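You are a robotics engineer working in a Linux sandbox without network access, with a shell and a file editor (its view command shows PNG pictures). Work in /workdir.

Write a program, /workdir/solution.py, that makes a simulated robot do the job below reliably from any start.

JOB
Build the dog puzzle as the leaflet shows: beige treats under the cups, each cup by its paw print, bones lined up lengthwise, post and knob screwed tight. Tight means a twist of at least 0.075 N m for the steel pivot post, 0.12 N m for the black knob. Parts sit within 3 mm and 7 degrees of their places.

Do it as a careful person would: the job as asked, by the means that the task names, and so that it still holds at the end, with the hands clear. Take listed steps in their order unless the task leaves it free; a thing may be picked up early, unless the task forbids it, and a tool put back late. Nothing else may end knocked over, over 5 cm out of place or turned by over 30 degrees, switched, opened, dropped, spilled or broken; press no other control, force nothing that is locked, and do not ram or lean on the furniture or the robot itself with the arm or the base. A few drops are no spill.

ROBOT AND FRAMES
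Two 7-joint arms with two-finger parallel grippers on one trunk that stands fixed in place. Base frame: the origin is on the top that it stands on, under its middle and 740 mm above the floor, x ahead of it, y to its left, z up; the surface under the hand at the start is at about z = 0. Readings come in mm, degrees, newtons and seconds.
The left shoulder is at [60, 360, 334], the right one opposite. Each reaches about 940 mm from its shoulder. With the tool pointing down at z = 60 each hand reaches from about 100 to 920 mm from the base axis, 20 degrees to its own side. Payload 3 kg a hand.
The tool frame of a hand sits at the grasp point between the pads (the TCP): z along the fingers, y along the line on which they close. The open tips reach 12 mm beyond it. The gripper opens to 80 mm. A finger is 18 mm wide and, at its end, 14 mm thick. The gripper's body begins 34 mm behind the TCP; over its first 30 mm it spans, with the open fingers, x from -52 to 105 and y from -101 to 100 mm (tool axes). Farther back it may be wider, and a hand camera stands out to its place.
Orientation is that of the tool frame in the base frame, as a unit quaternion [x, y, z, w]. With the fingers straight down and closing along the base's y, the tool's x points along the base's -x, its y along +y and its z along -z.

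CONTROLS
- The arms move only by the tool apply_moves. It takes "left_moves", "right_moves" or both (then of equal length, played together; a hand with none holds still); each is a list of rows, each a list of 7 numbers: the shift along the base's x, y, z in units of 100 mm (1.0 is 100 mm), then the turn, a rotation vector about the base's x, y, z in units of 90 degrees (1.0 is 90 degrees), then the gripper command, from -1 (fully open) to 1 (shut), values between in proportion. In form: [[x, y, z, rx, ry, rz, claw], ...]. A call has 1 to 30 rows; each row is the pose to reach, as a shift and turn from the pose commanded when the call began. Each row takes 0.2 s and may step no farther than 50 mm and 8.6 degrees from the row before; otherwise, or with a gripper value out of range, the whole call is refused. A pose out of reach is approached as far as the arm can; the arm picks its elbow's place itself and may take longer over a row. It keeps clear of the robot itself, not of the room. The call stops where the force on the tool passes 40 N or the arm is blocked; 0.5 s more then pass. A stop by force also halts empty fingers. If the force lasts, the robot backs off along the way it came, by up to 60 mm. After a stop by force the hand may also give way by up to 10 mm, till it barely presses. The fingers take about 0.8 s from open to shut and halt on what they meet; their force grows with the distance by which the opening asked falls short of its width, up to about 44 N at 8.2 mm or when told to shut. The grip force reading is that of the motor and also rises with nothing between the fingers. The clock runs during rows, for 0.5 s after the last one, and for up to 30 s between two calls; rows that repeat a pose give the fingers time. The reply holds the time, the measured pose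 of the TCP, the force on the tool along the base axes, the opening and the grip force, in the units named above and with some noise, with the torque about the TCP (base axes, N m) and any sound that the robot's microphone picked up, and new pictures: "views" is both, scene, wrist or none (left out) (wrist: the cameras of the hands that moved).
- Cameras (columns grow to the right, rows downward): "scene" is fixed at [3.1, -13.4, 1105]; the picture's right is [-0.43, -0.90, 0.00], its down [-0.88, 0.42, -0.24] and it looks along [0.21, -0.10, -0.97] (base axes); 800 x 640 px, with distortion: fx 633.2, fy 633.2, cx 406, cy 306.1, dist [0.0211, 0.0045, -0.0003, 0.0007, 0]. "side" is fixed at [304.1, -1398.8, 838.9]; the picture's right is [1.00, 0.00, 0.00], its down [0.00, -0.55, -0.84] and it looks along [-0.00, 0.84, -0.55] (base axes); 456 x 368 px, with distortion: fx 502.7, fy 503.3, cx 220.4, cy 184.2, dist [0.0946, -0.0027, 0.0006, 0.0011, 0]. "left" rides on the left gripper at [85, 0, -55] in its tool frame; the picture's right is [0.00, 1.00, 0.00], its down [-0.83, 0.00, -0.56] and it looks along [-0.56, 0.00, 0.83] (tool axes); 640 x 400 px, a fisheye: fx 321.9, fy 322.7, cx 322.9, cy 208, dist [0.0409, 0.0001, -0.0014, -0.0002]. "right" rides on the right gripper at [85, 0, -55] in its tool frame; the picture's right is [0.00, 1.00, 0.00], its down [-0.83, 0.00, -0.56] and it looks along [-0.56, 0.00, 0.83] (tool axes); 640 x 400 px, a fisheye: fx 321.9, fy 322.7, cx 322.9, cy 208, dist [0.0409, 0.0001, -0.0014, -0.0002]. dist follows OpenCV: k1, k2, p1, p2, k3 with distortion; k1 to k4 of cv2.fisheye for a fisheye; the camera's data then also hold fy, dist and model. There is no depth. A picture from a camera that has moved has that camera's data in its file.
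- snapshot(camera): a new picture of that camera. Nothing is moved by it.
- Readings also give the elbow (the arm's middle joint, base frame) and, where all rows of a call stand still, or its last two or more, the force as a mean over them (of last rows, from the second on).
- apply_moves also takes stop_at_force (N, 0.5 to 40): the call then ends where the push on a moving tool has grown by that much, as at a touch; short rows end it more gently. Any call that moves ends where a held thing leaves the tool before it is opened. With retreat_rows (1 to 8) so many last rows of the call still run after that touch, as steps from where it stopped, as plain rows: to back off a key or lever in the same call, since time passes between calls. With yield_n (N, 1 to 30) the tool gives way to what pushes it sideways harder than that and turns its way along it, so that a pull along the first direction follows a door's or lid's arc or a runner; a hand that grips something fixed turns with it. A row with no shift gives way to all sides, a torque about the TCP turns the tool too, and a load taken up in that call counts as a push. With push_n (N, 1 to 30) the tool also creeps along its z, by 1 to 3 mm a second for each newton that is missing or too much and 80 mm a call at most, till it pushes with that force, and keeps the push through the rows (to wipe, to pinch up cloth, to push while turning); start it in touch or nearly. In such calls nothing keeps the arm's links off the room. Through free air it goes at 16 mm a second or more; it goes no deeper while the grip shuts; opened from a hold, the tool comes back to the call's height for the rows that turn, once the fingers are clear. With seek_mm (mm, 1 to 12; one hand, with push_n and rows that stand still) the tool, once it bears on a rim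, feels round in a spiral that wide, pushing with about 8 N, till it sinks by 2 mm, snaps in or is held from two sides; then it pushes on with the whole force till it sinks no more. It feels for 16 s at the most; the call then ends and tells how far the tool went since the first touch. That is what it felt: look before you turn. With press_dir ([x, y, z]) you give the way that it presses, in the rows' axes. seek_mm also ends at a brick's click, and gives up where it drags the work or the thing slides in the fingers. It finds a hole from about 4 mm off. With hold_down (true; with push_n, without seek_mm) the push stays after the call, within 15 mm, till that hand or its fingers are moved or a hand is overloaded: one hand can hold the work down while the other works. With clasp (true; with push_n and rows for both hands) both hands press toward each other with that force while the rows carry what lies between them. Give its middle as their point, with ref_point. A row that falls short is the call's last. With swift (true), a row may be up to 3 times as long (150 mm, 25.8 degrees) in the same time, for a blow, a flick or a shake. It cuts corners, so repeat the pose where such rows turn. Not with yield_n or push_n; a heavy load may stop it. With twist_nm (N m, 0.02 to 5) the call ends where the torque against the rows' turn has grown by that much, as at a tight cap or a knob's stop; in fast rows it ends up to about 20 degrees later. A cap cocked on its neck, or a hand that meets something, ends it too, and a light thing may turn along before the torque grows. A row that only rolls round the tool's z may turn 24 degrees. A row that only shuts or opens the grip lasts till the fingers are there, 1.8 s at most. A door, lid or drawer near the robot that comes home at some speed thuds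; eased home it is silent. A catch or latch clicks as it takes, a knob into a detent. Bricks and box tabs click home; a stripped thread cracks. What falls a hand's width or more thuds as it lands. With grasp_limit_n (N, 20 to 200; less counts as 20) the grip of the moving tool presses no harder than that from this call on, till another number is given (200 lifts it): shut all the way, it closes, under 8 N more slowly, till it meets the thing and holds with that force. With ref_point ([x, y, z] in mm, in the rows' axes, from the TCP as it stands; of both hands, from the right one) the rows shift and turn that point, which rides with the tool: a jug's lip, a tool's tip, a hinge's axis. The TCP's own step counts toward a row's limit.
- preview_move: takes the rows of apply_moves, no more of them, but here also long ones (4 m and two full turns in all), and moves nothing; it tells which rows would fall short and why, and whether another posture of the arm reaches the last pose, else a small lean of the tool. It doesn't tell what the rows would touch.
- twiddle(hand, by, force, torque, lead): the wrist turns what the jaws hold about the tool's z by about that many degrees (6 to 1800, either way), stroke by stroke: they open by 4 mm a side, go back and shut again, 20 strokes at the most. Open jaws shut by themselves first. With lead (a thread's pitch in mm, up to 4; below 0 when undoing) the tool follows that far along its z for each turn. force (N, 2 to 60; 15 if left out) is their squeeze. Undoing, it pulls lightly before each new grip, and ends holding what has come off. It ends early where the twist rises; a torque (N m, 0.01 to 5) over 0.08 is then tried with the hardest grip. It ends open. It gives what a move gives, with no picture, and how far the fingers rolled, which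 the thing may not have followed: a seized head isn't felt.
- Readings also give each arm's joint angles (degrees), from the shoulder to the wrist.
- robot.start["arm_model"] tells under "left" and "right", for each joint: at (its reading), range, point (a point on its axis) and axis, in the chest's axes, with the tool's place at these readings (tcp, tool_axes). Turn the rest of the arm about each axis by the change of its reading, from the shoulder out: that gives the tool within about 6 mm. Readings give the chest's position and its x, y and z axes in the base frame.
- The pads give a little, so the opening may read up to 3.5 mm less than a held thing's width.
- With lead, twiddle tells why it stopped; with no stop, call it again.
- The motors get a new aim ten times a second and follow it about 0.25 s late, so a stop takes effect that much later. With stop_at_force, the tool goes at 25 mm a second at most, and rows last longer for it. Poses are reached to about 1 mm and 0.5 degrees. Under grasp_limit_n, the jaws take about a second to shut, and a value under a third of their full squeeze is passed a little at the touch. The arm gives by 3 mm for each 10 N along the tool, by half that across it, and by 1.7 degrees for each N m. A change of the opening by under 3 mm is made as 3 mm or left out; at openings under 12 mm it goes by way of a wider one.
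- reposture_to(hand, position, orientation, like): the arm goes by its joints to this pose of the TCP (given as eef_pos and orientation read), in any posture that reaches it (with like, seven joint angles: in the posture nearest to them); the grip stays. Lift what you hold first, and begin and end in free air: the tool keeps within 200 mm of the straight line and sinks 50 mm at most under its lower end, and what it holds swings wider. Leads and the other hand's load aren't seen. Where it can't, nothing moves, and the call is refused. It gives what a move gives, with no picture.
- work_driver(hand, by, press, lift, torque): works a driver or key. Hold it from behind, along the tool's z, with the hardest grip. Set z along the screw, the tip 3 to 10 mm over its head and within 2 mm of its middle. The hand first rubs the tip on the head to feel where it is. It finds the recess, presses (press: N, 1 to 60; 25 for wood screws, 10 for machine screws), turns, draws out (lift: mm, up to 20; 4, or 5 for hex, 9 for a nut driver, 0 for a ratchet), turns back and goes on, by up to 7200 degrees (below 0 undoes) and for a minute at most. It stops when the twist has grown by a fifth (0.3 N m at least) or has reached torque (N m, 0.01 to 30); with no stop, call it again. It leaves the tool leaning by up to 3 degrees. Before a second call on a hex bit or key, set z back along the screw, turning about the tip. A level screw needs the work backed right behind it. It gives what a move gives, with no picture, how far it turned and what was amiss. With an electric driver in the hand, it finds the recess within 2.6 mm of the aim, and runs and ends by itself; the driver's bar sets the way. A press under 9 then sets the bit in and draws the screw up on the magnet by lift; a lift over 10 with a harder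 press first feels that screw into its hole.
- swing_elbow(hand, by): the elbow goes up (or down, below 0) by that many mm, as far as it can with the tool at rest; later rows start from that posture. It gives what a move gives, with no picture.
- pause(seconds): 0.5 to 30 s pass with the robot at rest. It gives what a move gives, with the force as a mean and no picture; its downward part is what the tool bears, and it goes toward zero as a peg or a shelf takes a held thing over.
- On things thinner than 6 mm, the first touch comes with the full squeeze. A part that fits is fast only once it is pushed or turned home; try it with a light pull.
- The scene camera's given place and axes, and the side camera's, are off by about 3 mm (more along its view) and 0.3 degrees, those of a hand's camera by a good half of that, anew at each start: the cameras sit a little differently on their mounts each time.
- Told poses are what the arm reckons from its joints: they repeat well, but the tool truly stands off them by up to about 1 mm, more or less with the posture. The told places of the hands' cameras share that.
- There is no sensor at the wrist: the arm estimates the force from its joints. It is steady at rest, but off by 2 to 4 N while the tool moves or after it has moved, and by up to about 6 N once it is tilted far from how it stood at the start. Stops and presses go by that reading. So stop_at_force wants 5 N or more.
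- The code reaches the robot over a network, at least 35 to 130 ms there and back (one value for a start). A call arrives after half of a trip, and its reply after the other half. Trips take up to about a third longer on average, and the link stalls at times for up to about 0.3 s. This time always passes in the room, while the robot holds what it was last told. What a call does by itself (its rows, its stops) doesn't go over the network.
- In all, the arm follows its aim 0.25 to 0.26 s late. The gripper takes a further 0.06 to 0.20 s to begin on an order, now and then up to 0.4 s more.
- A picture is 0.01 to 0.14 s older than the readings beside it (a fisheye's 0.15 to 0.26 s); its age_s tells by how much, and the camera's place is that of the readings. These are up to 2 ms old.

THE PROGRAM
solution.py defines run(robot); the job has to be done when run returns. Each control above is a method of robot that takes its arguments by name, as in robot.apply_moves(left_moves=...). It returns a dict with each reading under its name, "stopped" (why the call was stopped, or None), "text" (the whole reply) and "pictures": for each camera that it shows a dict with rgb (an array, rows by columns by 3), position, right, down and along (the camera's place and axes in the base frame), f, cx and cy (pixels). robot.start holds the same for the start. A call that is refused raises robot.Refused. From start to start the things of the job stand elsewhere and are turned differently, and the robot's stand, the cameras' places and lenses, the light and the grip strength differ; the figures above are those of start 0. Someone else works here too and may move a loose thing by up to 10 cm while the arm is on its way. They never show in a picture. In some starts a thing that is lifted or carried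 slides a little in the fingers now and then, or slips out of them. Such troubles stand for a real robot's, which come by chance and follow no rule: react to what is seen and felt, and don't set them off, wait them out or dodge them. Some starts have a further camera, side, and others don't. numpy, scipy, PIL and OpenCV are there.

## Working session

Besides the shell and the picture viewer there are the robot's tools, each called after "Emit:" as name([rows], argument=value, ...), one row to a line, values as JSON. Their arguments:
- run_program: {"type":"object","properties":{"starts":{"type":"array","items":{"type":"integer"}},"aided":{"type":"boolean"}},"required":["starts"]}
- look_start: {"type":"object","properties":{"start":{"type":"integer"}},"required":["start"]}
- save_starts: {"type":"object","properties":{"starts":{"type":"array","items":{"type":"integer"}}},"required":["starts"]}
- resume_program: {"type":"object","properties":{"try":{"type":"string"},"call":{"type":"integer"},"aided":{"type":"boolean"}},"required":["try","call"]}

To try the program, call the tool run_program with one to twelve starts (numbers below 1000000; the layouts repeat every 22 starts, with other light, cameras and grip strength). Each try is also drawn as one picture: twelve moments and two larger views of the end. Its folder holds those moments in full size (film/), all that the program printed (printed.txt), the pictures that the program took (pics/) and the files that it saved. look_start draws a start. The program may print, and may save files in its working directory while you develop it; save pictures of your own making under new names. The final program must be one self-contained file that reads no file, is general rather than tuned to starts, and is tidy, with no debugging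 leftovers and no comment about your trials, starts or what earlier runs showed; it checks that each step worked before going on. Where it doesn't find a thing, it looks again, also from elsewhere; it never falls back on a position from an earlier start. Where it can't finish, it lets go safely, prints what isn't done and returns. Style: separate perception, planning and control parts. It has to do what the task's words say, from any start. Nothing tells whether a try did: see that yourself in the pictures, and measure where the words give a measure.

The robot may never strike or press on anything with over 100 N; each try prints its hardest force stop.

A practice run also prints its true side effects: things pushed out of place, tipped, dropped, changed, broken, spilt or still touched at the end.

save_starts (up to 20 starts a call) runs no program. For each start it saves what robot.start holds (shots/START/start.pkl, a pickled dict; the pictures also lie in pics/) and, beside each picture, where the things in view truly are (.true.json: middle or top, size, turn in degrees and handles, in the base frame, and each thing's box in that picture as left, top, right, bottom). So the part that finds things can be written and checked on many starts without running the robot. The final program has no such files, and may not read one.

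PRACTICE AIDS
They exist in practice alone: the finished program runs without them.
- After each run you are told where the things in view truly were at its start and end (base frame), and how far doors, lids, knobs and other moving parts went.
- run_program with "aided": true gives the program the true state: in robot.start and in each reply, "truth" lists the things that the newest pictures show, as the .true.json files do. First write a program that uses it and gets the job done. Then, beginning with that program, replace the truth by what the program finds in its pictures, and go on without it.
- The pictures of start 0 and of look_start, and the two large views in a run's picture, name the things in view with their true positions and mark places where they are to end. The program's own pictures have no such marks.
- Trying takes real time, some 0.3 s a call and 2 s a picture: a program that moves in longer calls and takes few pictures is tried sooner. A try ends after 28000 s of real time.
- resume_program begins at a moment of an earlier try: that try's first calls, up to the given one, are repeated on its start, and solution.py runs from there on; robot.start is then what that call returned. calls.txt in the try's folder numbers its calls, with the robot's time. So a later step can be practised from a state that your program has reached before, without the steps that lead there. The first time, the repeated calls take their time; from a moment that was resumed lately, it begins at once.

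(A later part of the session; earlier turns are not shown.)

```bash
cd /workdir && sed -n 20,182p src/d_plan.py
```

```text
        self.points = np.vstack([robot_stand(shoulders), things])
        tall, (middles, radii) = things[things[:, 2] > 70][::7], stand_balls(shoulders)
        self.fixed = np.vstack([tall, middles]), np.r_[np.full(len(tall), 10), radii]
        self.parked = {arm: other.kinematics.balls(other.parked_posture) for arm, other in zip(arms, arms[::-1])}
        self.walls = world.table + PAST_TABLE

    def from_walls(self, points):
        return np.minimum(points[..., :2] - self.walls[0], self.walls[1] - points[..., :2]).min(-1)

    def room(self, tools, opening, load=None, station=None, floor=0.0):
        """The least gap round the hand, and round a load (a part, placed in tool axes), at each of these poses.

        At a station, what lies lower than the finger tips doesn't count against the fingers,
        and what stands on its axis (the post, under a part that goes over it) not at all.
        """
        boxes, points = hand_boxes(opening), self.points
        if station is not None:
            points = points[length(points[:, :2] - origin(station.pose)[:2]) > 8]
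        spread = np.vstack([corners(box) * (1, side, 1) for box in boxes[0 if station is None else 2:] for side in (1, -1)])
        if load is not None:
            spread = np.vstack([spread, load.skin])
        gaps = []
        for tool in tools:
            near = points[abs(points - carry(tool, (0, 0, -60))).max(1) < 170]
            gap = box_gaps(carry(inverse(tool), near), boxes)
            if station is not None:
                gap[near[:, 2] < tool[2, 3] - tip_drop(pitch_of(tool)) - 0.5, :2] = np.inf
            if load is not None:
                gap = np.c_[gap, box_gaps(carry(inverse(tool @ load.pose), near), load.kind.shape.box[None])]
            outer = carry(tool, spread)
            gaps.append(min(gap.min(initial=60), outer[:, 2].min() - floor, self.from_walls(outer).min()))
        return np.array(gaps)

    def arm_room(self, arm, postures):
        """For each posture, the least gap between the arm and the other arm or the room."""
        middles, radii = arm.kinematics.balls(postures)
        lower = Kinematics.LOWER_ARM
        gaps = [(np.minimum(self.from_walls(middles), middles[..., 2] - 45) - radii)[:, lower].min(1)]
        for link, (others, other_radii) in ((lower, self.fixed), (slice(None), self.parked[arm])):
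            distances = length(middles[:, link, None] - np.expand_dims(others, -3))
            gaps.append((distances - radii[link, None] - other_radii).min((1, 2)))
        return np.min(gaps, 0)


def shortage(value, wanted, least):
    """A cost that grows from 0 at the wanted value to 10 at the least one, and forbids what is below."""
    return np.where(value < least, np.inf, 10 * np.clip((wanted - value) / (wanted - least), 0, 1) ** 2)


@dataclass(frozen=True)
class Grip:
    """How the hand takes a part.  The closing fingers bring it to their middle and square it up."""
    width: float            # between the pads
    pitch: float
    offset: float = 0.0     # of the TCP from the part's middle, along the pads
    side: float = 0.0       # and across them
    skew: float = 0.0
    tip: float = 0.0        # the change of pitch on the way, which stands a toppled part up

    @property
    def closed(self):
        return Grip(self.width, self.pitch + self.tip, 0 if self.tip else self.offset)

    @property
    def cost(self):
        return min(abs(self.offset), 6) + abs(self.side) / 2 + abs(wrapped(self.skew, 180)) / 2 + bool(self.tip) * abs(90 - abs(self.tip))


def list_grips(kind, rough=False):
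    """The grips for a kind of part.  Rough ones will do where it is only shifted on the table."""
    width = kind.grip_width
    if kind.standing:
        turns = [*itertools.product((29, 16, 0), (-45, -55, -65)), *itertools.product((-45, -31), (29, 38))]
        return [Grip(width, start, kind.shape.handle, skew=180 * (end > start), tip=end - start) for start, end in turns if rough]
    grips = [Grip(width, pitch) for pitch in PITCHES]
    if kind.shape.period and rough:
        grips += [Grip(LOBE_WIDTH, pitch, offset) for pitch in (*PITCHES, -52, -59) for offset in (-LOBE, LOBE)]
        grips += [Grip(width, pitch, skew=skew) for pitch in PITCHES for skew in (-22, 22)]
    elif not kind.shape.period and kind is not POST:
        side = (FULL_OPENING - 2 * kind.shape.radius) / 2 - 3.5
        grips += [Grip(width, pitch, offset, way * side) for pitch in (13, 20, 25, 29) for offset, way in ((-6, 0), (-9, -1), (-9, 1))]
    return grips


def centred(kind, hold):
    """Where a part ends up between the pads once they have closed on it, with its x square to them."""
    axis, across = unit(hold[:3, 2] * (1, 0, 1)), (0, np.copysign(1, hold[1, 1]), 0)
    middle = carry(hold, (kind.tip_height + 12) * UP) * (1, 0, 1)
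    pose = frame(middle - (kind.tip_height + 12) * axis)
    pose[:3, :3] = np.stack([np.cross(across, axis), across, axis], 1)
    return pose


@dataclass
class Stance:
    """A pose of the tool at its work, and the arm's posture over it."""
    cost: float
    tool: np.ndarray
    posture: np.ndarray


@dataclass
class Station:
    """Where a part is to be taken or set down, told by the part's pose there."""
    kind: Kind
    pose: np.ndarray
    gap: float = 7.0        # between the part and each open finger

    def opening(self, grip):
        return FULL_OPENING if grip.side or grip.skew % 180 else grip.width + 2 * self.gap

    def tools(self, grip):
        """The poses in which the tool can hold the part here."""
        yaws = np.arange(0, 360, self.kind.shape.period or (5 if grip.offset else 15))
        aside = np.exp(1j * np.radians(yaws)) * complex(grip.offset, grip.side)
        height = max(self.kind.tip_height + tip_drop(grip.pitch), back_drop(grip.pitch) + 6)
        places = lifted(np.c_[aside.real, aside.imag], height)
        return self.pose @ tool_poses(places, yaws + grip.skew, grip.pitch)

    def stances(self, arm, grip, obstacles):
        """The stances that the arm can take here with this grip, the cheapest first."""
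        tools, kinematics = self.tools(grip), arm.kinematics
        load = carry(inverse(tools[0]) @ self.pose, self.kind.shape.skin)
        if box_gaps(load, hand_boxes(self.opening(grip))[0 if grip.skew else 2:]).min() < 3:
            return []
        cramps = 2 * shortage(obstacles.room(tools, self.opening(grip), station=self), 15, 2.5)
        tools, cramps = tools[cramps < np.inf], cramps[cramps < np.inf]
        if not len(tools):
            return []
        near_base = min(length(origin(self.pose)[:2] - shoulder[:2]) for shoulder in obstacles.shoulders) < 330
        branches = BRANCHES if near_base else BRANCHES[:1]
        goals = np.tile(tools, (len(branches), 1, 1))
        low = kinematics.solve(goals, np.repeat(branches, len(tools), 0))
        high = kinematics.follow(low, raised(goals, HOVER))
        costs = np.tile(cramps, len(branches)) + abs(low[:, 2]) / 14 + (abs(high[:, 4]) > 110) * AWKWARD + shortage(np.minimum(
            kinematics.leeway(low, goals), kinematics.leeway(high, raised(goals, HOVER))), 15, 3)
        open_ = costs < np.inf
        if open_.any():
            costs[open_] += shortage(np.minimum(*(obstacles.arm_room(arm, part[open_]) for part in (low, high))), 25, 2)
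        best = costs.reshape(len(branches), -1).argmin(0) * len(tools) + np.arange(len(tools))
        return sorted((Stance(costs[k], goals[k], high[k]) for k in best if costs[k] < np.inf), key=lambda stance: stance.cost)


@dataclass
class Transfer:
    """A way for one arm to bring a part from one station to another."""
    cost: float
    arm: "Arm"
    grip: Grip
    pick: Stance
    place: Stance


def list_transfers(arms, source, target, obstacles, grips):
    """Yields the transfers between two stations that reach and obstacles allow, the cheapest first."""
    lean_cost = 0.8 if source.kind in (POST, KNOB) else 0.25
    choices = [(lean_cost * abs(grip.pitch) + grip.cost + 2 * arm.parked, arm, grip)
               for arm in arms for grip in grips]
    waiting = []
    for base, arm, grip in sorted(choices, key=lambda choice: choice[0]):
        while waiting and waiting[0].cost <= base:
            yield waiting.pop(0)
        picks = source.stances(arm, grip, obstacles)
```

```bash
cd /workdir && cat src/f_job.py
```

```text
# =============================================================================
# The job
# =============================================================================

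POST_SHAFT = Turned([(6, 28.3), *POST.shape.profile[3:]])       # what shows of it above its block
TREAT_TOP = Turned(TREAT.profile[-2:])                          # what shows of it in its seat
LOWEST_OVER_POST = POST_TOP - 44        # for the finger tips, before the palm comes near the post
SURVEY_PLACES = np.array([[(400, 230, 420), (400, -230, 420)], [(530, 310, 400), (530, -300, 400)]], float)
ATTEMPTS = 6


@dataclass
class Seat:
    """A place in the puzzle.  Its heights are those of the part's foot over the table."""
    kind: Kind
    base: Kind          # the board, or the bone with the pocket
    spot: tuple         # in the base's axes
    entry: float        # where the part could first touch something
    release: float      # where it is let go
    rest: float         # where it comes to lie
    torque: float = 0.0

    def pose(self, z, base_pose):
        top = self.base.shape.height
        return upright(carry(base_pose, (*self.spot, top)) + (z - base_pose[2, 3] - top) * UP, yaw_of(base_pose))


def leaflet_steps(cups):
    """The seats in the leaflet's order."""
    def over_post(kind, rest):
        return Seat(kind, BOARD, (0, 0), POST_TOP, max(rest, LOWEST_OVER_POST - kind.tip_height), rest)

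    def pockets(bone, top):
        return [Seat(BROWN, bone, pocket, top, top + 2.3 - BROWN.tip_height, top - 16) for pocket in POCKETS]

    return [*(Seat(BEIGE, BOARD, well, BOARD_TOP, BOARD_TOP + 1.5 - BEIGE.tip_height, 14.5) for well in WELLS),
            *(Seat(cup, BOARD, well, BOARD_TOP, 23, 23) for well, cup in zip(WELLS, cups)),
            Seat(POST, BOARD, (0, 0), BOARD_TOP, 21.8, 18.1, torque=0.14),
            over_post(SPACER, 30.5),
            over_post(ORANGE, 45), *pockets(ORANGE, 65),
            over_post(TEAL, 66), *pockets(TEAL, 86),
            over_post(WHITE, 87.5),
            over_post(COLLAR, 102),
            Seat(KNOB, BOARD, (0, 0), POST_TOP, 125.5, 118.2, torque=0.2)]


@dataclass
class Load:
    """A part in a hand, with its pose in the tool's axes and the place where it can be put aside."""
    kind: Kind
    arm: Arm
    grip: Grip
    hold: np.ndarray
    aside: Station

    @property
    def part(self):
        return Part(self.kind, self.hold)

    def tool_for(self, pose):
        """The tool's pose that brings the part to this pose, with the hand headed as it is now."""
        turn = heading(self.arm.aim) - heading(pose @ inverse(self.hold))
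        return pose @ upright((0, 0, 0), 180 * np.round(turn / 180) if self.kind.shape.period else turn) @ inverse(self.hold)


class Builder:
    """Finds the parts and fits them, one after the other."""

    def __init__(self, robot):
        self.body = Body(robot)
        self.arms = self.body.arms
        self.world = self.planner = self.cups = self.load = self.setback = None
        self.searches = 0

    # --- Looking over the table ----------------------------------------------

    def look_from(self, places, pitch=-34):
        """Both hands' views from these places high over the table, where the cameras point straight down."""
        stopped = self.body.play({arm: arm.way([tool_pose(place, 0, pitch)]) for arm, place in zip(self.arms, places)}, True)
        if stopped:
            raise Setback(f"the arms were stopped: {stopped}")
        return [arm.last_view() for arm in self.arms]

    def survey(self, attempt):
        """Find the board, its paw prints and the loose parts."""
        self.body.play({arm: arm.way([shifted(arm.aim, (-20, 0, max(0, 420 - arm.aim[2, 3])))]) for arm in self.arms})
        aside = lifted(circle(40 * bool(attempt), ATTEMPTS), 0)[attempt]
        views = [view for places in SURVEY_PLACES for view in self.look_from(places + aside)]
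        boards = [part for view in views for part in sight(view, BOARD)]
        if not boards:
            raise Setback("the board isn't in sight")
        board = max(boards, key=lambda part: part.score).pose
        self.world = World(board, *find_surroundings(views, board))
        self.planner = Planner(self.world, self.arms)
        for arm in self.arms:
            arm.swing([arm.parked_posture], PARKED[arm.side])
        close_views = []
        for k, arm in enumerate(self.arms):
            close_views += self.calibrate_camera(arm)
            for view in views[k::2]:
                view.remount(arm.mount)
        self.cups = read_paws(close_views, self.world.board.pose)
        for view in views:
            self.world.observe(view)

    def calibrate_camera(self, arm):
        """Look at the board with the wrist at three turns; that tells how the camera truly sits."""
        shoulder = arm.kinematics.shoulder[:2]
        outward = origin(self.world.board.pose)[:2] - shoulder
        place = shoulder + unit(outward) * np.clip(length(outward), 350, 700)
        bearing = np.degrees(np.arctan2(outward[1], outward[0])) + (45 if arm.side == "right" else -45)
        views = []
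        for turn in (-110, 0, 110):
            self.travel(arm, tool_pose((*place, 230), bearing + turn))
            views.append(arm.look())
        fit = calibrate(views, self.world.board.pose)
        note("calib", arm.side, views[0].mount, fit.support, origin(fit.pose), yaw_of(fit.pose))
        if fit.support < 0.6:
            raise Setback("the board isn't where it seemed to be")
        arm.mount = views[0].mount
        self.world.move(self.world.board, fit.pose)
        return views

    def past_load(self, view):
        return view.without([carry(self.load.arm.pose, self.load.part.skin)] if self.load else [])

    def look_at(self, spot, height):
        """A view of a spot on the table in a list, which is empty if no arm can get over it."""
        for arm, stance in self.planner.lookouts(spot, height):
            self.travel(arm, stance.tool, stance.posture)
            return [self.past_load(arm.look())]
        return []

    def locate(self, view, base):
        """Measure the board, or a bone on it, in a close view."""
        others = [part.skin for part in self.world.parts() if part is not base and part.skin[:, 2].max() > base.skin[:, 2].max()]
        view, shape = view.without(others), PRINTED_BOARD if base.kind is BOARD else base.kind.shape
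        fit = measure_base(view, shape, base.pose)
        note("base", base.kind.name, origin(fit.pose) - origin(base.pose), yaw_of(fit.pose) - yaw_of(base.pose), fit.support, fit.shown)
        if fit.support < 0.5:
            raise Displaced(f"the {base.kind.name} isn't where it was")
        self.world.move(base, fit.pose)
        return fit.pose

    def find_board(self):
        """Look for the board from high above, with an empty hand."""
        if self.load:
            self.put_aside()
        board = self.world.board
        for view in self.look_at(origin(board.pose)[:2], 320):
            for seen in sight(view, BOARD)[:1]:
                turn = 180 * np.round((yaw_of(board.pose) - yaw_of(seen.pose)) / 180)
                self.world.move(board, seen.pose @ upright((0, 0, 0), turn))
                self.locate(view, board)
            self.world.observe(view, around(board.pose, 350))

    def find(self, kind):
        """The loose parts of a kind.  If none is known, the table is searched, from where the hand is outward."""
        if not self.world.best(kind):
            hand = min((arm.pose for arm in self.arms), key=lambda pose: pose[2, 3])
            spots = lattice((170, 400, 600), self.world.board.pose[1, 3] + np.arange(-500, 501, 250))
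            self.searches += 1
            self.world.miss(kind)
            spots = spots + circle(50, 3)[self.searches % 3]
            for spot in [origin(hand)[:2], *sorted(spots, key=lambda spot: length(spot - origin(hand)[:2]))]:
                for view in self.look_at(spot, 240):
                    self.world.observe(view, around(frame((*spot, 0)), 300))
                note("search", kind.name, spot, [origin(p.pose) for p in self.world.best(kind)])
                if self.world.best(kind):
                    break
            else:
                raise Setback(f"no {kind.name} is in sight")
        return self.world.best(kind)

    # --- Getting about -------------------------------------------------------

    def travel(self, arm, goal, posture=None, ignoring=()):
        """Bring a hand to a pose, with the other arm parked.  Where the robot declines a way, a wider one is tried."""
        for other in self.arms:
            if other is not arm and not other.parked and goal is not PARKED[arm.side]:
                self.park(other)
        posture = arm.kinematics.solve(goal[None])[0] if posture is None else posture
        load = self.load.part if self.load and self.load.arm is arm else None
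        for detour in (0, 50, 110, 200):
            route = plan_route(arm, arm.joints, posture, self.planner.obstacles(*ignoring), arm.width, load, detour)
            if route is None:
                break
            with contextlib.suppress(Declined):
                return arm.swing(route, goal)
        raise Setback(f"the {arm.side} arm has no clear way")

    def hover(self, arm, stance):
        """Bring a hand over its stance.  A stance that it can't get to isn't planned again."""
        try:
            self.travel(arm, raised(stance.tool, HOVER), stance.posture)
        except Setback as setback:
            self.planner.failed += [(arm, stance.tool)] * (not isinstance(setback, Dropped))
            raise

    def descend(self, arm, goal, via, look=False):
        """Bring a hovering hand down to a pose, where nothing should be in the way."""
        if arm.feel(via, goal, step=5, force=9, look=look):
            self.planner.failed.append((arm, goal))
            raise Setback(f"the {arm.side} hand was held up on its way down")

    def park(self, arm):
        self.travel(arm, PARKED[arm.side], arm.parked_posture)

    # --- Taking a part -------------------------------------------------------

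    def approach(self, target):
        """Bring a hand over the next part to take, till a close look finds it where it was expected."""
        for _ in range(10):
            errand = self.planner.errand(self.find(target.kind), target)
            expected, arm, pick = errand.part, errand.transfer.arm, errand.transfer.pick
            note("plan", expected.kind.name, origin(expected.pose), arm.side, errand.transfer.cost, heading(pick.tool), errand.transfer.grip, pick.posture, heading(errand.transfer.place.tool), "direct" if errand.station is target else origin(errand.station.pose))
            self.hover(arm, pick)
            arm.opening = Station(expected.kind, expected.pose).opening(errand.transfer.grip)
            view = arm.look()
            part = self.world.look_for(view, expected)
            if part is None or part.kind is not expected.kind:
                continue
            grasp = self.regrasp(pick.tool, expected.pose, part)
            note("seen", origin(part.pose), part.score, apart(part.pose, expected.pose), part is expected)
            shift, turn = map(length, motion(grasp, pick.tool))
            if shift > 10 or turn > 25 or self.planner.obstacles(part).room([grasp], arm.opening, station=part)[0] < 2:
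                continue
            if arm.can_reach(grasp):
                errand.part, pick.tool = part, grasp
                return errand, view
            self.planner.failed.append((arm, grasp))
        raise Setback(f"the {target.kind.name} doesn't stay put")

    @staticmethod
    def regrasp(grasp, old_pose, part):
        """The same grasp on the part where it is now."""
        turn = wrapped(yaw_of(part.pose) - yaw_of(old_pose), part.kind.shape.period) if part.kind.shape.period else 0
        return upright(origin(part.pose), turn) @ shifted(grasp, -origin(old_pose))

    def take(self, errand, view):
        """Grip the part under the hand and lift it."""
        part, arm, grip, grasp = errand.part, errand.transfer.arm, errand.transfer.grip, errand.transfer.pick.tool
        kind, shape = part.kind, POST_SHAFT if part.kind is POST else part.kind.shape
        self.descend(arm, grasp, raised(grasp, kind.shape.height - kind.tip_height + 20), look=True)
        close = arm.last_view().without([other.skin for other in self.world.parts() if apart(other.pose, part.pose) > 15])
        pose = align([view, close], shape, part.pose, (3, 3, 0.7, 0, 0, 3 if shape.period else 0)).pose
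        last = check_fit([close], shape, pose)
        note("bottom", origin(pose), last.support, last.shown, carry(inverse(arm.pose), origin(pose)))
        if last.support < (0.2 if kind.standing else 0.35) and last.shown > 0.3:
            self.planner.failed.append((arm, grasp))
            raise Setback(f"the {kind.name} isn't between the fingers")
        hold = centred(kind, inverse(arm.pose) @ pose)
        arm.set_fingers(0, kind.grip_force)
        note("grip", arm.width, arm.reading("finger_force"))
        if abs(arm.width - grip.width + 1.5) > 3.5:
            raise Setback(f"the fingers missed the {kind.name}")
        self.world.take(part)
        out = self.planner.way_out(part)
        aside = errand.station if errand.staging else Station(kind, shifted(part.pose, out), 5.0)
        self.load = Load(kind, arm, grip.closed, hold, aside)
        if out.any():
            arm.feel(raised(arm.aim, 2), shifted(arm.aim, out + 2 * UP), step=4, force=12)
        arm.go(raised(arm.aim, 30), step=10)
        view = arm.go(raised(arm.aim, HOVER - 30), step=25, look=bool(shape.period))
        if view:
            self.check_load(view)

    def check_load(self, view):
        """See whether the load is still between the fingers, and how it is held now."""
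        load = self.load
        arm, kind = load.arm, load.kind
        if arm.width < 0.7 * load.grip.width - 5:
            raise Dropped(f"the {kind.name} is no longer between the fingers")
        fit = measure_held(view, kind, arm.pose, load.hold)
        change = inverse(arm.pose @ load.hold) @ fit.pose
        note("held", origin(change), motion(np.eye(4), change)[1], fit.support, fit.shown, arm.width)
        if fit.support > 0.4:
            load.hold = inverse(arm.pose) @ fit.pose

    # --- Setting a part down -------------------------------------------------

    def bring(self, station, stance=None):
        """Carry the load over a station and see how it is held now.  Returns the view from there."""
        arm, grip = self.load.arm, self.load.grip
        self.hover(arm, stance or self.planner.stance([arm], station, grip, self.load.part)[1])
        view = arm.look()
        self.check_load(view)
        return self.past_load(view)

    def reach_for(self, pose):
        """The tool's pose that brings the load to this pose, if the hand can get there from where it hovers."""
        arm, kind, tool = self.load.arm, self.load.kind, self.load.tool_for(pose)
        if length(motion(arm.aim, tool)[1]) > 8 + 10 * bool(kind.shape.period):
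            raise Setback(f"the {kind.name} hangs askew")
        if not arm.can_reach(tool):
            self.planner.failed.append((arm, tool))
            raise Setback(f"the place for the {kind.name} is out of reach from here")
        return tool

    def lower(self, bottom, depth, by_touch):
        """Lower the hand to a pose.  Over the last part of that way, the depth, its load may be caught; it then feels for the way in."""
        arm, leeway = self.load.arm, np.clip(depth / 2, 3.5, 8)
        self.descend(arm, raised(bottom, depth + 9), raised(bottom, depth + 22))
        for _ in range(4):
            touched = arm.feel(raised(arm.aim, bottom[2, 3] - arm.pose[2, 3] - 3 * by_touch))
            left = arm.pose[2, 3] - bottom[2, 3]
            note("lower", touched, left, origin(arm.pose) - origin(bottom), arm.reading("wrist_force"))
            if left < leeway or not depth:
                return
            if arm.seek(4, 8):
                leeway = 11
            note("seek", origin(arm.pose) - origin(bottom))
        raise Setback(f"the {self.load.kind.name} doesn't go in")

    def let_go(self, arm):
        """Open the fingers, lift the hand clear and look."""
        self.load = None
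        arm.set_fingers(arm.width + 11)
        arm.go(raised(arm.aim, 30), step=12)
        return arm.go(raised(arm.aim, HOVER - 30), step=25, look=True)

    def put_aside(self):
        """Stand the load on the table, or the post in its block."""
        load = self.load
        arm, pose = load.arm, load.aside.pose
        self.bring(load.aside)
        if load.kind is POST:
            self.lower(load.tool_for(pose), BLOCK.shape.height - POST_IN_BLOCK, True)
        else:
            skin = carry(arm.aim, load.part.skin)
            self.lower(shifted(arm.aim, origin(pose) - skin.min(0) - np.ptp(skin, axis=0) * (0.5, 0.5, 0)), 0, True)
        part = Part(load.aside.kind, pose)
        self.world.put_back(part)
        self.world.look_for(self.let_go(arm), part)

    def rake(self, errand):
        """Put the cup in the hand over a treat, and slide both out into the open."""
        arm, expected = self.load.arm, errand.quarry
        self.world.forget(expected)
        try:
            view = self.bring(errand.station, errand.transfer.place)
        finally:
            self.world.put_back(expected)
        treat = self.world.look_for(view, expected)
        if treat in (None, expected) or apart(treat.pose, expected.pose) > 6:
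            return
        path = [shifted(pose, origin(treat.pose) - origin(expected.pose)) for pose in errand.path]
        first, above, *tools = np.array(path) @ inverse(path[0]) @ self.reach_for(path[0])
        note("rake", origin(treat.pose), treat.score, origin(first), origin(tools[-1]), tilt_of(path[0]))
        if not all(arm.can_reach(tool) for tool in tools):
            self.planner.failed.append((arm, first))
            raise Setback(f"the cup can't get over the {treat.kind.name} from here")
        self.descend(arm, above, first)
        arm.feel(tools[0])
        if arm.pose[2, 3] - tools[0][2, 3] > 5:
            raise Setback(f"the cup doesn't go over the {treat.kind.name}")
        arm.feel(*tools[1:], step=4, force=12)
        end = origin(arm.pose @ self.load.hold)
        treat.pose = upright((end - 8 * unit(end - origin(path[-2]))) * (1, 1, 0))
        self.world.look_for(self.past_load(arm.go(raised(arm.aim, HOVER), step=15, look=True)), treat)

    def screw(self, arm, seat):
        """Screw the part that stands started in its thread down tight, with an upright hand.  Returns that hand's arm."""
        kind, board = seat.kind, self.world.board
        station, grip = Station(kind, seat.pose(seat.release, board.pose)), Grip(kind.grip_width, 0)
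        held_high = arm.aim[2, 3] - station.tools(grip)[0, 2, 3] > 9
        if not self.load or held_high or abs(pitch_of(arm.aim)) > 4 or screwing_cost(arm.joints) > 12:
            if self.load:
                self.let_go(arm)
            arm, stance = self.planner.stance(self.arms, station, grip, extra=lambda stance: screwing_cost(stance.posture))
            self.hover(arm, stance)
            arm.opening = station.opening(grip)
            self.locate(arm.look(), board)
            tool = tool_pose((*origin(board.pose)[:2], stance.tool[2, 3]), heading(stance.tool))
            self.descend(arm, tool, raised(tool, kind.shape.height - kind.tip_height + 20))
        else:
            self.load = None
            arm.set_fingers(kind.grip_width + 8)
            arm.go(tool_pose((*origin(board.pose)[:2], arm.aim[2, 3]), heading(arm.aim)), step=5)
        to_go = 360 * (seat.release - seat.rest) / THREAD_PITCH
        for _ in range(10):
            tight, turned = arm.twiddle(720, seat.torque)
            note("twiddle", tight, turned, self.body.readings["stopped"], origin(arm.pose), heading(arm.pose), arm.joints)
            to_go -= turned
            if tight and (to_go < 90 or turned < 30):       # an early stop counts only if it stays put
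                return arm
        raise Setback(f"the {kind.name} doesn't come tight")

    def seated(self, seat, part, view):
        """Whether a view shows a part in its seat."""
        base, shape = self.world.built(seat.base), {TREAT: TREAT_TOP, POST.shape: POST_SHAFT}.get(seat.kind.shape, seat.kind.shape)
        pose = seat.pose(seat.rest, self.locate(view, base))
        fit = align([view], shape, pose, (2, 2, 2, 0, 0, 4 if shape.period else 0))
        note("rest", seat.kind.name, origin(fit.pose) - origin(pose), yaw_of(fit.pose) - yaw_of(pose), fit.support, fit.shown)
        if fit.support < 0.3 or apart(fit.pose, pose) > 5:
            return False
        self.world.move(part, fit.pose)
        return True

    # --- The leaflet's steps -------------------------------------------------

    def target(self, seat):
        return Station(seat.kind, seat.pose(seat.release, self.world.built(seat.base).pose), 4.0)

    def fetch(self, seat):
        """Get a part for a seat into a hand that can bring it there."""
        for _ in range(6):
            if self.load:
                self.put_aside()
            errand, view = self.approach(self.target(seat))
            self.take(errand, view)
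            if errand.quarry:
                self.rake(errand)
            elif not errand.staging:
                return
        raise Setback(f"the {seat.kind.name} can't be brought to its place")

    def put_in(self, seat, regrip):
        """Bring a part into its seat.  Returns the arm, which still holds it."""
        kind = seat.kind
        if regrip or not self.load or self.load.kind is not kind:
            self.fetch(seat)
        base_pose = self.locate(self.bring(self.target(seat)), self.world.built(seat.base))
        bottom = self.reach_for(seat.pose(seat.release, base_pose))
        by_touch = seat.release <= seat.rest or seat.torque > 0
        if not by_touch:        # the finger tips must stop short of what is under them, however deep the part hangs
            bottom[2, 3] = seat.release + kind.tip_height + tip_drop(pitch_of(bottom))
        self.lower(bottom, seat.entry - seat.release, by_touch)
        return self.load.arm

    def recover(self, setback):
        """After a setback, lift the working hand clear and see how things lie now."""
        for arm in self.arms:
            if self.world and not arm.parked:
                if not self.load:
                    arm.set_fingers(min(max(arm.width + 10, arm.opening), FULL_OPENING))
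                rises = np.linspace(np.clip(200 - arm.aim[2, 3], 0, 120), 0, 7)
                rise = next((rise for rise in rises if arm.leeway_at(raised(arm.aim, rise)) > 2), 0)
                self.body.play({arm: arm.way([raised(arm.aim, rise)], 20)})
                self.world.observe(self.past_load(arm.look()), around(arm.pose, 250))
        if isinstance(setback, Displaced):
            self.find_board()

    @contextlib.contextmanager
    def watching(self):
        """Report a setback, and note whether it has cost the load."""
        try:
            yield
        except Setback as setback:
            print(setback)
            self.setback = setback
            if isinstance(setback, Dropped) and self.load:
                self.world.miss(self.load.aside.kind)
                self.load = None

    def persist(self, step):
        """Do a step, which is told the number of the attempt, and try it again after a setback."""
        for attempt in range(ATTEMPTS):
            with self.watching():
                return step(attempt)
            with self.watching():
                self.recover(self.setback)
        raise Setback("too many setbacks")

    def confirm(self, seat, part, arm):
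        """Let a part go and tell whether it lies in its seat.  If a doubt is left, it is looked at from above."""
        with contextlib.suppress(Setback):
            if self.seated(seat, part, self.let_go(arm)):
                return True
        return self.persist(lambda attempt: any(
            self.seated(seat, part, view) for height in (170, 110) for view in self.look_at(origin(part.pose)[:2], seat.rest + height)))

    def fit(self, seat):
        """Do one step of the leaflet, and do it again if the part isn't in its seat afterwards."""
        for _ in range(3):
            arm = self.persist(lambda attempt: self.put_in(seat, attempt % 3 == 2))
            part = Part(seat.kind, seat.pose(seat.rest, self.world.built(seat.base).pose))
            self.world.fitted.append(part)
            if seat.torque:
                arm = self.persist(lambda attempt: self.screw(arm, seat))
            if self.confirm(seat, part, arm):
                return
            print(f"the {seat.kind.name} isn't in its seat")
            self.world.fitted.remove(part)
            self.world.miss(seat.kind)
        raise Setback(f"the {seat.kind.name} doesn't stay in its seat")

    def withdraw(self):
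        """Put down what is held and bring both hands clear."""
        with contextlib.suppress(Setback):
            self.persist(lambda attempt: self.load and self.put_aside())
        for arm in sorted(self.arms, key=lambda arm: arm.parked):
            with contextlib.suppress(Setback):
                self.persist(lambda attempt: self.world and self.park(arm))

    def build(self):
        seats = leaflet_steps(CUPS)
        try:
            self.persist(self.survey)
            seats = leaflet_steps(self.cups)
            while seats:
                self.fit(seats[0])
                seats.pop(0)
        except Setback:
            print("Not done:", ", ".join(seat.kind.name for seat in seats))
        self.withdraw()


def run(robot):
    Builder(robot).build()
```

```bash
cd /workdir && cat src/c_kin.py src/e_control.py
```

```text
# =============================================================================
# Planning
# =============================================================================


def tool_poses(places, yaws, pitches):
    """Tool poses, in bulk.  At pitch 0 the fingers point down; above 0 the hand leans to its camera's side."""
    places = np.atleast_2d(places)
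    angles = np.stack(np.broadcast_arrays(yaws, 180 - np.asarray(pitches), places[:, 0])[:2], 1)
    poses = np.tile(np.eye(4), (len(angles), 1, 1))
    poses[:, :3, :3] = Rotation.from_euler("ZY", angles, degrees=True).as_matrix()
    poses[:, :3, 3] = places
    return poses


def tool_pose(place, yaw=0.0, pitch=0.0):
    return tool_poses(place, yaw, pitch)[0]


def heading(tools):
    return np.degrees(np.arctan2(-tools[..., 0, 1], tools[..., 1, 1]))


def pitch_of(tool):
    return np.degrees(np.arctan2(-tool[2, 0], -tool[2, 2]))


def tip_drop(pitch):
    """How far the finger tips reach below the TCP."""
    return 12 * np.cos(np.radians(pitch)) + 9 * abs(np.sin(np.radians(pitch)))


def back_drop(pitch):
    """How far the box on the hand's back reaches below the TCP."""
    return -49 * np.cos(np.radians(pitch)) - 52 * np.sin(np.radians(pitch))


def hand_boxes(opening):
    """The hand as boxes in tool axes, each (low, high); y counts to both sides.  The first two are the fingers."""
    half = opening / 2
    return np.array([[(-10, half, -10), (10, half + 14, 12)],
                     [(-11, half, -38), (11, half + 27, -10)],
                     [(-23, -70, -105), (23, 70, -37)],         # the body
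                     [(-19, -102, -105), (19, 102, -37)],
                     [(-52, -21, -110), (-20, 21, -49)],        # the box on its back
                     [(65, -22, -90), (105, 22, -43)],          # the camera
                     [(20, -12, -110), (70, 12, -80)],          # its bracket
                     [(-48, -48, -200), (48, 48, -105)]], float)


def corners(box):
    return lattice(*box.T)


def box_gaps(points, boxes):
    """How far points in tool axes lie outside each of these boxes of the hand; below 0 inside."""
    boxes, points = boxes.astype(np.float32), points.astype(np.float32)
    points[:, 1] = abs(points[:, 1])
    beyond = abs(points[:, None] - boxes.mean(1)) - (boxes[:, 1] - boxes[:, 0]) / 2
    return length(np.maximum(beyond, 0)) + np.minimum(beyond.max(-1), 0)


def stand_balls(shoulders):
    """The camera pole, which leans back, and the arms' bases as balls: their middles and radii."""
    pole = [(-0.2 * max(z - 60, 0), 0, z, 52 if z < 50 else 26) for z in range(10, 900, 30)]
    bracket = [(x, 0, 90, 24) for x in (-45, 20, 45)]
    bases = [(x, y, z, 72 if z < 150 else 60) for x, y, _ in shoulders for z in range(30, 280, 40)]
    balls = np.array(pole + bracket + bases, float)
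    return balls[:, :3], balls[:, 3]


OVERHANG = 102.0        # the radius of an arm's base above its foot
BASE_PLATE = np.array([(x, side * y, z) for side in (1, -1) for x, y, z in (
    (45, 60, 15), (10, 99, 0), (10, 99, 15), (-130, 82, 0), (-130, 82, 15), (-155, 45, 0), (-130, 45, 110), (0, 50, 140))])
POLE_BRACKET = lattice(np.linspace(-70, 71, 9), np.linspace(-26, 26, 4), (75, 90, 105))


def robot_stand(shoulders):
    """Points round the robot's fixed parts, with the margin that the robot itself keeps from its arms' bases."""
    solids = [lifted(circle(52), z) for z in (0, 22, 45)]
    solids += [lifted(circle(28, 16, (-0.2 * (z - 60), 0)), z) for z in range(60, 500, 20)]
    solids.append(POLE_BRACKET)
    for x, y, _ in shoulders:
        solids += [lifted(circle(np.interp(z, (25, 40, 145, 170), (94, OVERHANG, OVERHANG, 80)), 72, (x, y)), z) for z in range(0, 280, 10)]
        solids.append(lattice(np.arange(-154, -20, 14.5), (-104, 104), (0, 20, 40, 60)) + (x, y, 0))
    return np.vstack(solids)


ELBOW_UP = (0, 10, 0, 120, 0, 50, 0)
CRAMPED = np.array([(0, 31, 35, 120, -17, 50, 0), (0, 52, 70, 120, -35, 50, 0),         # the elbow swung aside
                    (0, 75, 67, 162, -90, 110, 0),                                      # and folded
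                    (0, 25, 20, 158, 140, -10, 0), (0, 25, -20, 158, 140, -10, 0)])     # the wrist turned over
BRANCHES = np.vstack([ELBOW_UP, CRAMPED, CRAMPED * (1, 1, -1, 1, -1, 1, 1)])


class Kinematics:
    """One arm's joints, from the robot's own model.  All methods take many postures at once."""

    UPPER_ARM, LOWER_ARM = slice(0, 8), slice(8, 22)     # among the balls

    def __init__(self, start, side):
        model = start["arm_model"][side]
        chest = frame(start["chest position"])
        chest[:3, :3] = np.array(start["chest axes"]).T
        self.at = np.array(model["at"], float)
        self.low, self.high = np.array(model["range"], float).T
        self.points = carry(chest, model["point"])
        self.axes = unit(np.array(model["axis"]) @ chest[:3, :3].T)
        self.tool = frame(start[side + "_eef_pos"], Rotation.from_quat(start[side + "_orientation"]).as_rotvec(degrees=True))
        self.shoulder = self.points[0]
        self.cross = np.cross(np.eye(3)[None], self.axes[:, None])

    def chain(self, joints):
        """The tool's poses, and the points and axes of the joints."""
        angles = np.radians(joints - self.at)[..., None, None]
        turns = np.eye(3) + np.sin(angles) * self.cross + (1 - np.cos(angles)) * (self.cross @ self.cross)
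        turn, shift = np.tile(np.eye(3), (len(joints), 1, 1)), np.zeros((len(joints), 3))
        points, axes = np.zeros((2, len(joints), 7, 3))
        for k in range(7):
            points[:, k], axes[:, k] = turn @ self.points[k] + shift, turn @ self.axes[k]
            turn = turn @ turns[:, k]
            shift = points[:, k] - turn @ self.points[k]
        links = np.tile(np.eye(4), (len(joints), 1, 1))
        links[:, :3, :3], links[:, :3, 3] = turn, shift
        return links @ self.tool, points, axes

    def errors(self, joints, goals):
        """What the tool lacks of its goals (in m and rad), and how the joints act on that."""
        tools, points, axes = self.chain(joints)
        turn = Rotation.from_matrix(goals[:, :3, :3] @ tools[:, :3, :3].transpose(0, 2, 1)).as_rotvec()
        slopes = np.concatenate([np.cross(axes, origin(tools)[:, None] - points) / 1000, axes], 2)
        return np.c_[(origin(goals) - origin(tools)) / 1000, turn], slopes.transpose(0, 2, 1)

    def solve(self, goals, like=ELBOW_UP):
        """The postures that reach these poses with the elbow and the wrist lying as in the given ones."""
        def bearing(points):
            return np.degrees(np.arctan2(*(points - self.shoulder)[:, 1::-1].T))

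        joints = np.zeros((len(goals), 7)) + like
        wrists = origin(goals) - 200 * goals[:, :3, 2]
        joints[:, 0] = wrapped(bearing(wrists) - bearing(self.chain(joints)[1][:, 6])) * self.axes[0, 2]
        tools, _, axes = self.chain(joints)
        joints[:, 6] += wrapped(heading(goals) - heading(tools)) * np.sign(axes[:, 6, 2])
        joints = self.follow(joints, goals, 16, held=[2])
        middle = (self.low[6] + self.high[6]) / 2
        joints[:, 6] = middle + wrapped(joints[:, 6] - middle)
        return joints

    def follow(self, joints, goals, rounds=8, held=()):
        """The postures that reach the goals from these with the least motion, as the robot's rows do."""
        for _ in range(rounds):
            error, slopes = self.errors(joints, goals)
            slopes[:, :, held] = 0
            back = slopes.transpose(0, 2, 1)
            step = np.degrees(back @ np.linalg.solve(slopes @ back + 1e-5 * np.eye(6), error[..., None]))[..., 0]
            joints = joints + step / np.maximum(abs(step).max(1, keepdims=True) / 25, 1)
        return joints

    def leeway(self, joints, goals):
        """Degrees to the nearest joint limit or singular posture; -inf where the posture misses its goal."""
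        low = np.maximum(self.low, [-180, -180, -180, 34, -180, -180, -360])      # the elbow is straight at 27
        high = self.high - abs(joints[..., 2:3]) / 12 * np.eye(7)[3]              # swung aside, it folds less far
        room = np.minimum(np.minimum(joints - low, high - joints).min(-1), length(joints[..., [1, 5]]) / 1.5)
        return np.where(length(self.errors(joints, goals)[0]) < 2e-3, room, -np.inf)

    def balls(self, joints):
        """The middles of balls that enclose the arm and its hand, for each posture, and the balls' radii."""
        tools, points, axes = self.chain(np.atleast_2d(joints))
        shoulder, upper, elbow, wrist, flange = (points[:, k] for k in (0, 2, 3, 4, 6))
        across, along, tcp = tools[:, :3, 1], tools[:, :3, 2], origin(tools)
        bulge = -np.sign(self.shoulder[1]) * axes[:, 5]
        forearm = wrist - 380 * axes[:, 4] * np.sign(((wrist - elbow) * axes[:, 4]).sum(1, keepdims=True))
        links = [(shoulder - 75 * axes[:, 1], shoulder + 75 * axes[:, 1], 3, 59),
                 (shoulder + (upper - shoulder) / 4, upper, 5, 62),
                 (elbow - 56 * axes[:, 3], elbow + 56 * axes[:, 3], 3, 60),
                 (forearm, wrist, 6, 62),
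                 (0.6 * wrist + 0.4 * forearm + 60 * bulge, wrist + 80 * bulge, 3, 50),
                 (flange - 140 * along, flange - 20 * along, 3, 56),
                 (tcp - 70 * along - 68 * across, tcp - 70 * along + 68 * across, 4, 40),
                 (tcp - 64 * along + 85 * tools[:, :3, 0], tcp - 20 * along, 2, 36)]
        middles = np.concatenate([np.linspace(a, b, count, axis=1) for a, b, count, _ in links], 1)
        return middles, np.concatenate([[radius] * count for _, _, count, radius in links])
# =============================================================================
# Control
# =============================================================================


class Setback(Exception):
    """A step didn't work; it may be tried again."""


class Declined(Setback):
    """The robot refused a call; nothing has moved."""


class Dropped(Setback):
    """The part left the fingers."""


class Displaced(Setback):
    """The puzzle isn't where it was."""


def slipped(stopped):
    return "left the tool" in (stopped or "")


class Body:
    """The robot as a whole: its last readings, its two arms, and the calls that move them."""

    def __init__(self, robot):
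        self.robot, self.readings = robot, robot.start
        self.arms = [Arm(self, side) for side in ("left", "right")]

    def call(self, control, **arguments):
        try:
            self.readings = getattr(self.robot, control)(**arguments)
        except self.robot.Refused as refusal:
            raise Declined(f"{control} was refused: {refusal}") from refusal
        return self.readings

    def play(self, ways, look=False, **guards):
        """Run the arms through these poses, a row to each.  Returns why that was stopped, or None."""
        count = max(map(len, ways.values()))
        ways = {arm: way + way[-1:] * (count - len(way) + 2 * look) for arm, way in ways.items()}
        while True:
            size = min(arm.rows_in_reach(way) for arm, way in ways.items())
            final = size == len(next(iter(ways.values())))
            moves = {arm.side + "_moves": arm.rows(way[:size]) for arm, way in ways.items()}
            stopped = self.call("apply_moves", **moves, **guards, views="wrist" if look and final else "none")["stopped"]
            short = [arm for arm, way in ways.items() if not arm.arrived(way[size - 1], stopped or "push_n" in guards)]
            if slipped(stopped):
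                raise Dropped("the part slipped out of the fingers")
            if short and not stopped and "push_n" not in guards:
                stopped = "the arm fell short"
            if stopped or final:
                return stopped
            ways = {arm: way[size:] for arm, way in ways.items()}

    def view(self, picture, mount=NO_MOUNT_ERROR, cast=None, riding=None):
        """A picture as a view, with the robot itself ruled out."""
        view = View(picture, mount, cast)
        view.cover_balls(*stand_balls([arm.kinematics.shoulder for arm in self.arms]))
        view.cover(POLE_BRACKET)
        for arm in self.arms:
            view.cover(BASE_PLATE + arm.kinematics.shoulder * (1, 1, 0))
            (middles,), radii = arm.kinematics.balls(arm.joints)
            links = Kinematics.UPPER_ARM if arm is riding else slice(None)
            view.cover_balls(middles[links], radii[links])
            boxes = hand_boxes(arm.width)
            slices = [np.array([(-23, y, -50), (23, y + 34, -36)]) for y in np.arange(-102, 102, 34)]
            boxes = [*boxes[:2], *(boxes[:2] * (1, -1, 1)), *(slices if arm is riding else boxes[2:])]
            for box in boxes:
                view.cover(carry(arm.pose, corners(box)))
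        return view


class Arm:
    """One arm with its hand and its camera."""

    def __init__(self, body, side):
        self.body, self.side = body, side
        self.kinematics = Kinematics(body.readings, side)
        self.parked_posture = self.kinematics.solve(PARKED[side][None])[0]
        self.aim = self.pose
        self.opening = FULL_OPENING
        self.mount, self.cast = NO_MOUNT_ERROR, None

    def reading(self, name):
        return self.body.readings[f"{self.side}_{name}"]

    @property
    def pose(self):
        return frame(self.reading("eef_pos"), Rotation.from_quat(self.reading("orientation")).as_rotvec(degrees=True))

    @property
    def joints(self):
        return np.array(self.reading("joint angles"), float)

    @property
    def width(self):
        return self.reading("gripper_width")

    @property
    def parked(self):
        return length(origin(self.aim) - origin(PARKED[self.side])) < 30

    def rows(self, way):
        claw = 1 - 2 * self.opening / FULL_OPENING
        return [np.r_[shift / 100, turn / 90, claw].tolist() for shift, turn in (motion(self.aim, pose) for pose in way)]

    def rows_in_reach(self, way):
        """How many of these poses fit into one call."""
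        turns = [length(motion(self.aim, pose)[1]) for pose in way[:30]]
        return next((k for k, turn in enumerate(turns) if turn > 165), len(turns))

    def arrived(self, aim, interrupted):
        """Keep track of the commanded pose, which the rows count from, and tell whether the tool got there."""
        there = max(map(length, motion(aim, self.pose))) < 4
        self.aim = between(aim, self.pose, 0.4) if there and not interrupted else self.pose
        return there

    def way(self, poses, step=45.0):
        """The rows for a path, which rests for one row at each sharp corner."""
        way, before = [], self.aim
        for pose, after in zip(poses, [*poses[1:], poses[-1]]):
            way += stepped(before, [pose], step, 8.0)
            come, go = origin(pose) - origin(before), origin(after) - origin(pose)
            if min(length(come), length(go)) > 3 and unit(come) @ unit(go) < 0.5:
                way.append(pose)
            before = pose
        return way

    def go(self, *poses, step=45.0, look=False):
        """Move through free air; with look, return the view from there."""
        stopped = self.body.play({self: self.way(poses, step)}, look)
        if stopped:
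            raise Setback(f"the {self.side} arm was stopped: {stopped}")
        return self.last_view() if look else None

    def feel(self, *poses, step=2.5, force=6.0, look=False):
        """Move slowly and stop at a touch.  Returns whether the tool was held up."""
        return bool(self.body.play({self: self.way(poses, step)}, look, stop_at_force=force))

    def seek(self, reach, force):
        """Press down and feel round for a hole.  Returns whether one was found."""
        return bool(self.body.play({self: [self.aim] * 3}, push_n=force, seek_mm=reach, press_dir=[0, 0, -1]))

    def set_fingers(self, opening, force=None):
        self.opening = opening
        self.body.play({self: [self.aim] * 2}, **({"grasp_limit_n": force} if force else {}))

    def last_view(self):
        view = self.body.view(self.body.readings["pictures"][self.side], self.mount, self.cast, self)
        self.cast = view.cast = view.find_cast() if self.cast is None else self.cast
        return view

    def look(self):
        self.body.play({self: [self.aim]}, look=True)
        return self.last_view()

    def leeway_at(self, pose):
        """The room left to the joints if the tool went straight to this pose."""
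        return self.kinematics.leeway(self.kinematics.follow(self.joints[None], pose[None]), pose[None])[0]

    def can_reach(self, *poses):
        """Whether the robot's own preview finds the way through these poses in reach."""
        return "fall short" not in self.body.robot.preview_move(**{self.side + "_moves": self.rows(poses)})["text"]

    def swing(self, route, goal):
        """Move by the joints through these postures; the last one stands for the goal."""
        legs = [leg for start, end in zip([self.joints, *route], route) for leg in gentle_legs(self.kinematics, start, end)]
        for posture, pose in zip(legs, [*self.kinematics.chain(np.array(legs))[0][:-1], goal]):
            try:
                stopped = self.body.call("reposture_to", hand=self.side, position=origin(pose).tolist(), like=posture.tolist(),
                                         orientation=Rotation.from_matrix(pose[:3, :3]).as_quat().tolist())["stopped"]
            except Declined:
                self.steer(posture, pose)
                continue
            if not self.arrived(pose, stopped) or stopped:
                raise (Dropped if slipped(stopped) else Setback)(f"the {self.side} arm was stopped: {stopped}")

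    def steer(self, posture, goal):
        """Lead the tool by rows along the track of a move of the joints, if the elbow will then go the same way."""
        track = [*self.kinematics.chain(np.linspace(self.joints, posture, 7)[1:-1])[0], goal]
        joints = self.joints[None]
        for tool in track:
            joints = self.kinematics.follow(joints, tool[None])
        note("steer", posture - self.joints, joints[0] - posture)
        if abs(joints - posture).max() > 12 or not self.can_reach(*track):
            raise Declined(f"the {self.side} arm can't take that posture")
        self.go(*track, step=25)
        note("steered", self.joints - posture)

    def twiddle(self, by, torque):
        """Screw what is between the fingers downward.  Returns whether it came tight, and how far the fingers turned."""
        reply = self.body.call("twiddle", hand=self.side, by=by, force=20, torque=torque, lead=THREAD_PITCH)
        self.aim, self.opening = self.pose, self.width
        return "rose to the torque" in (reply["stopped"] or "") + reply["text"], reply["fingers rolled"]
```

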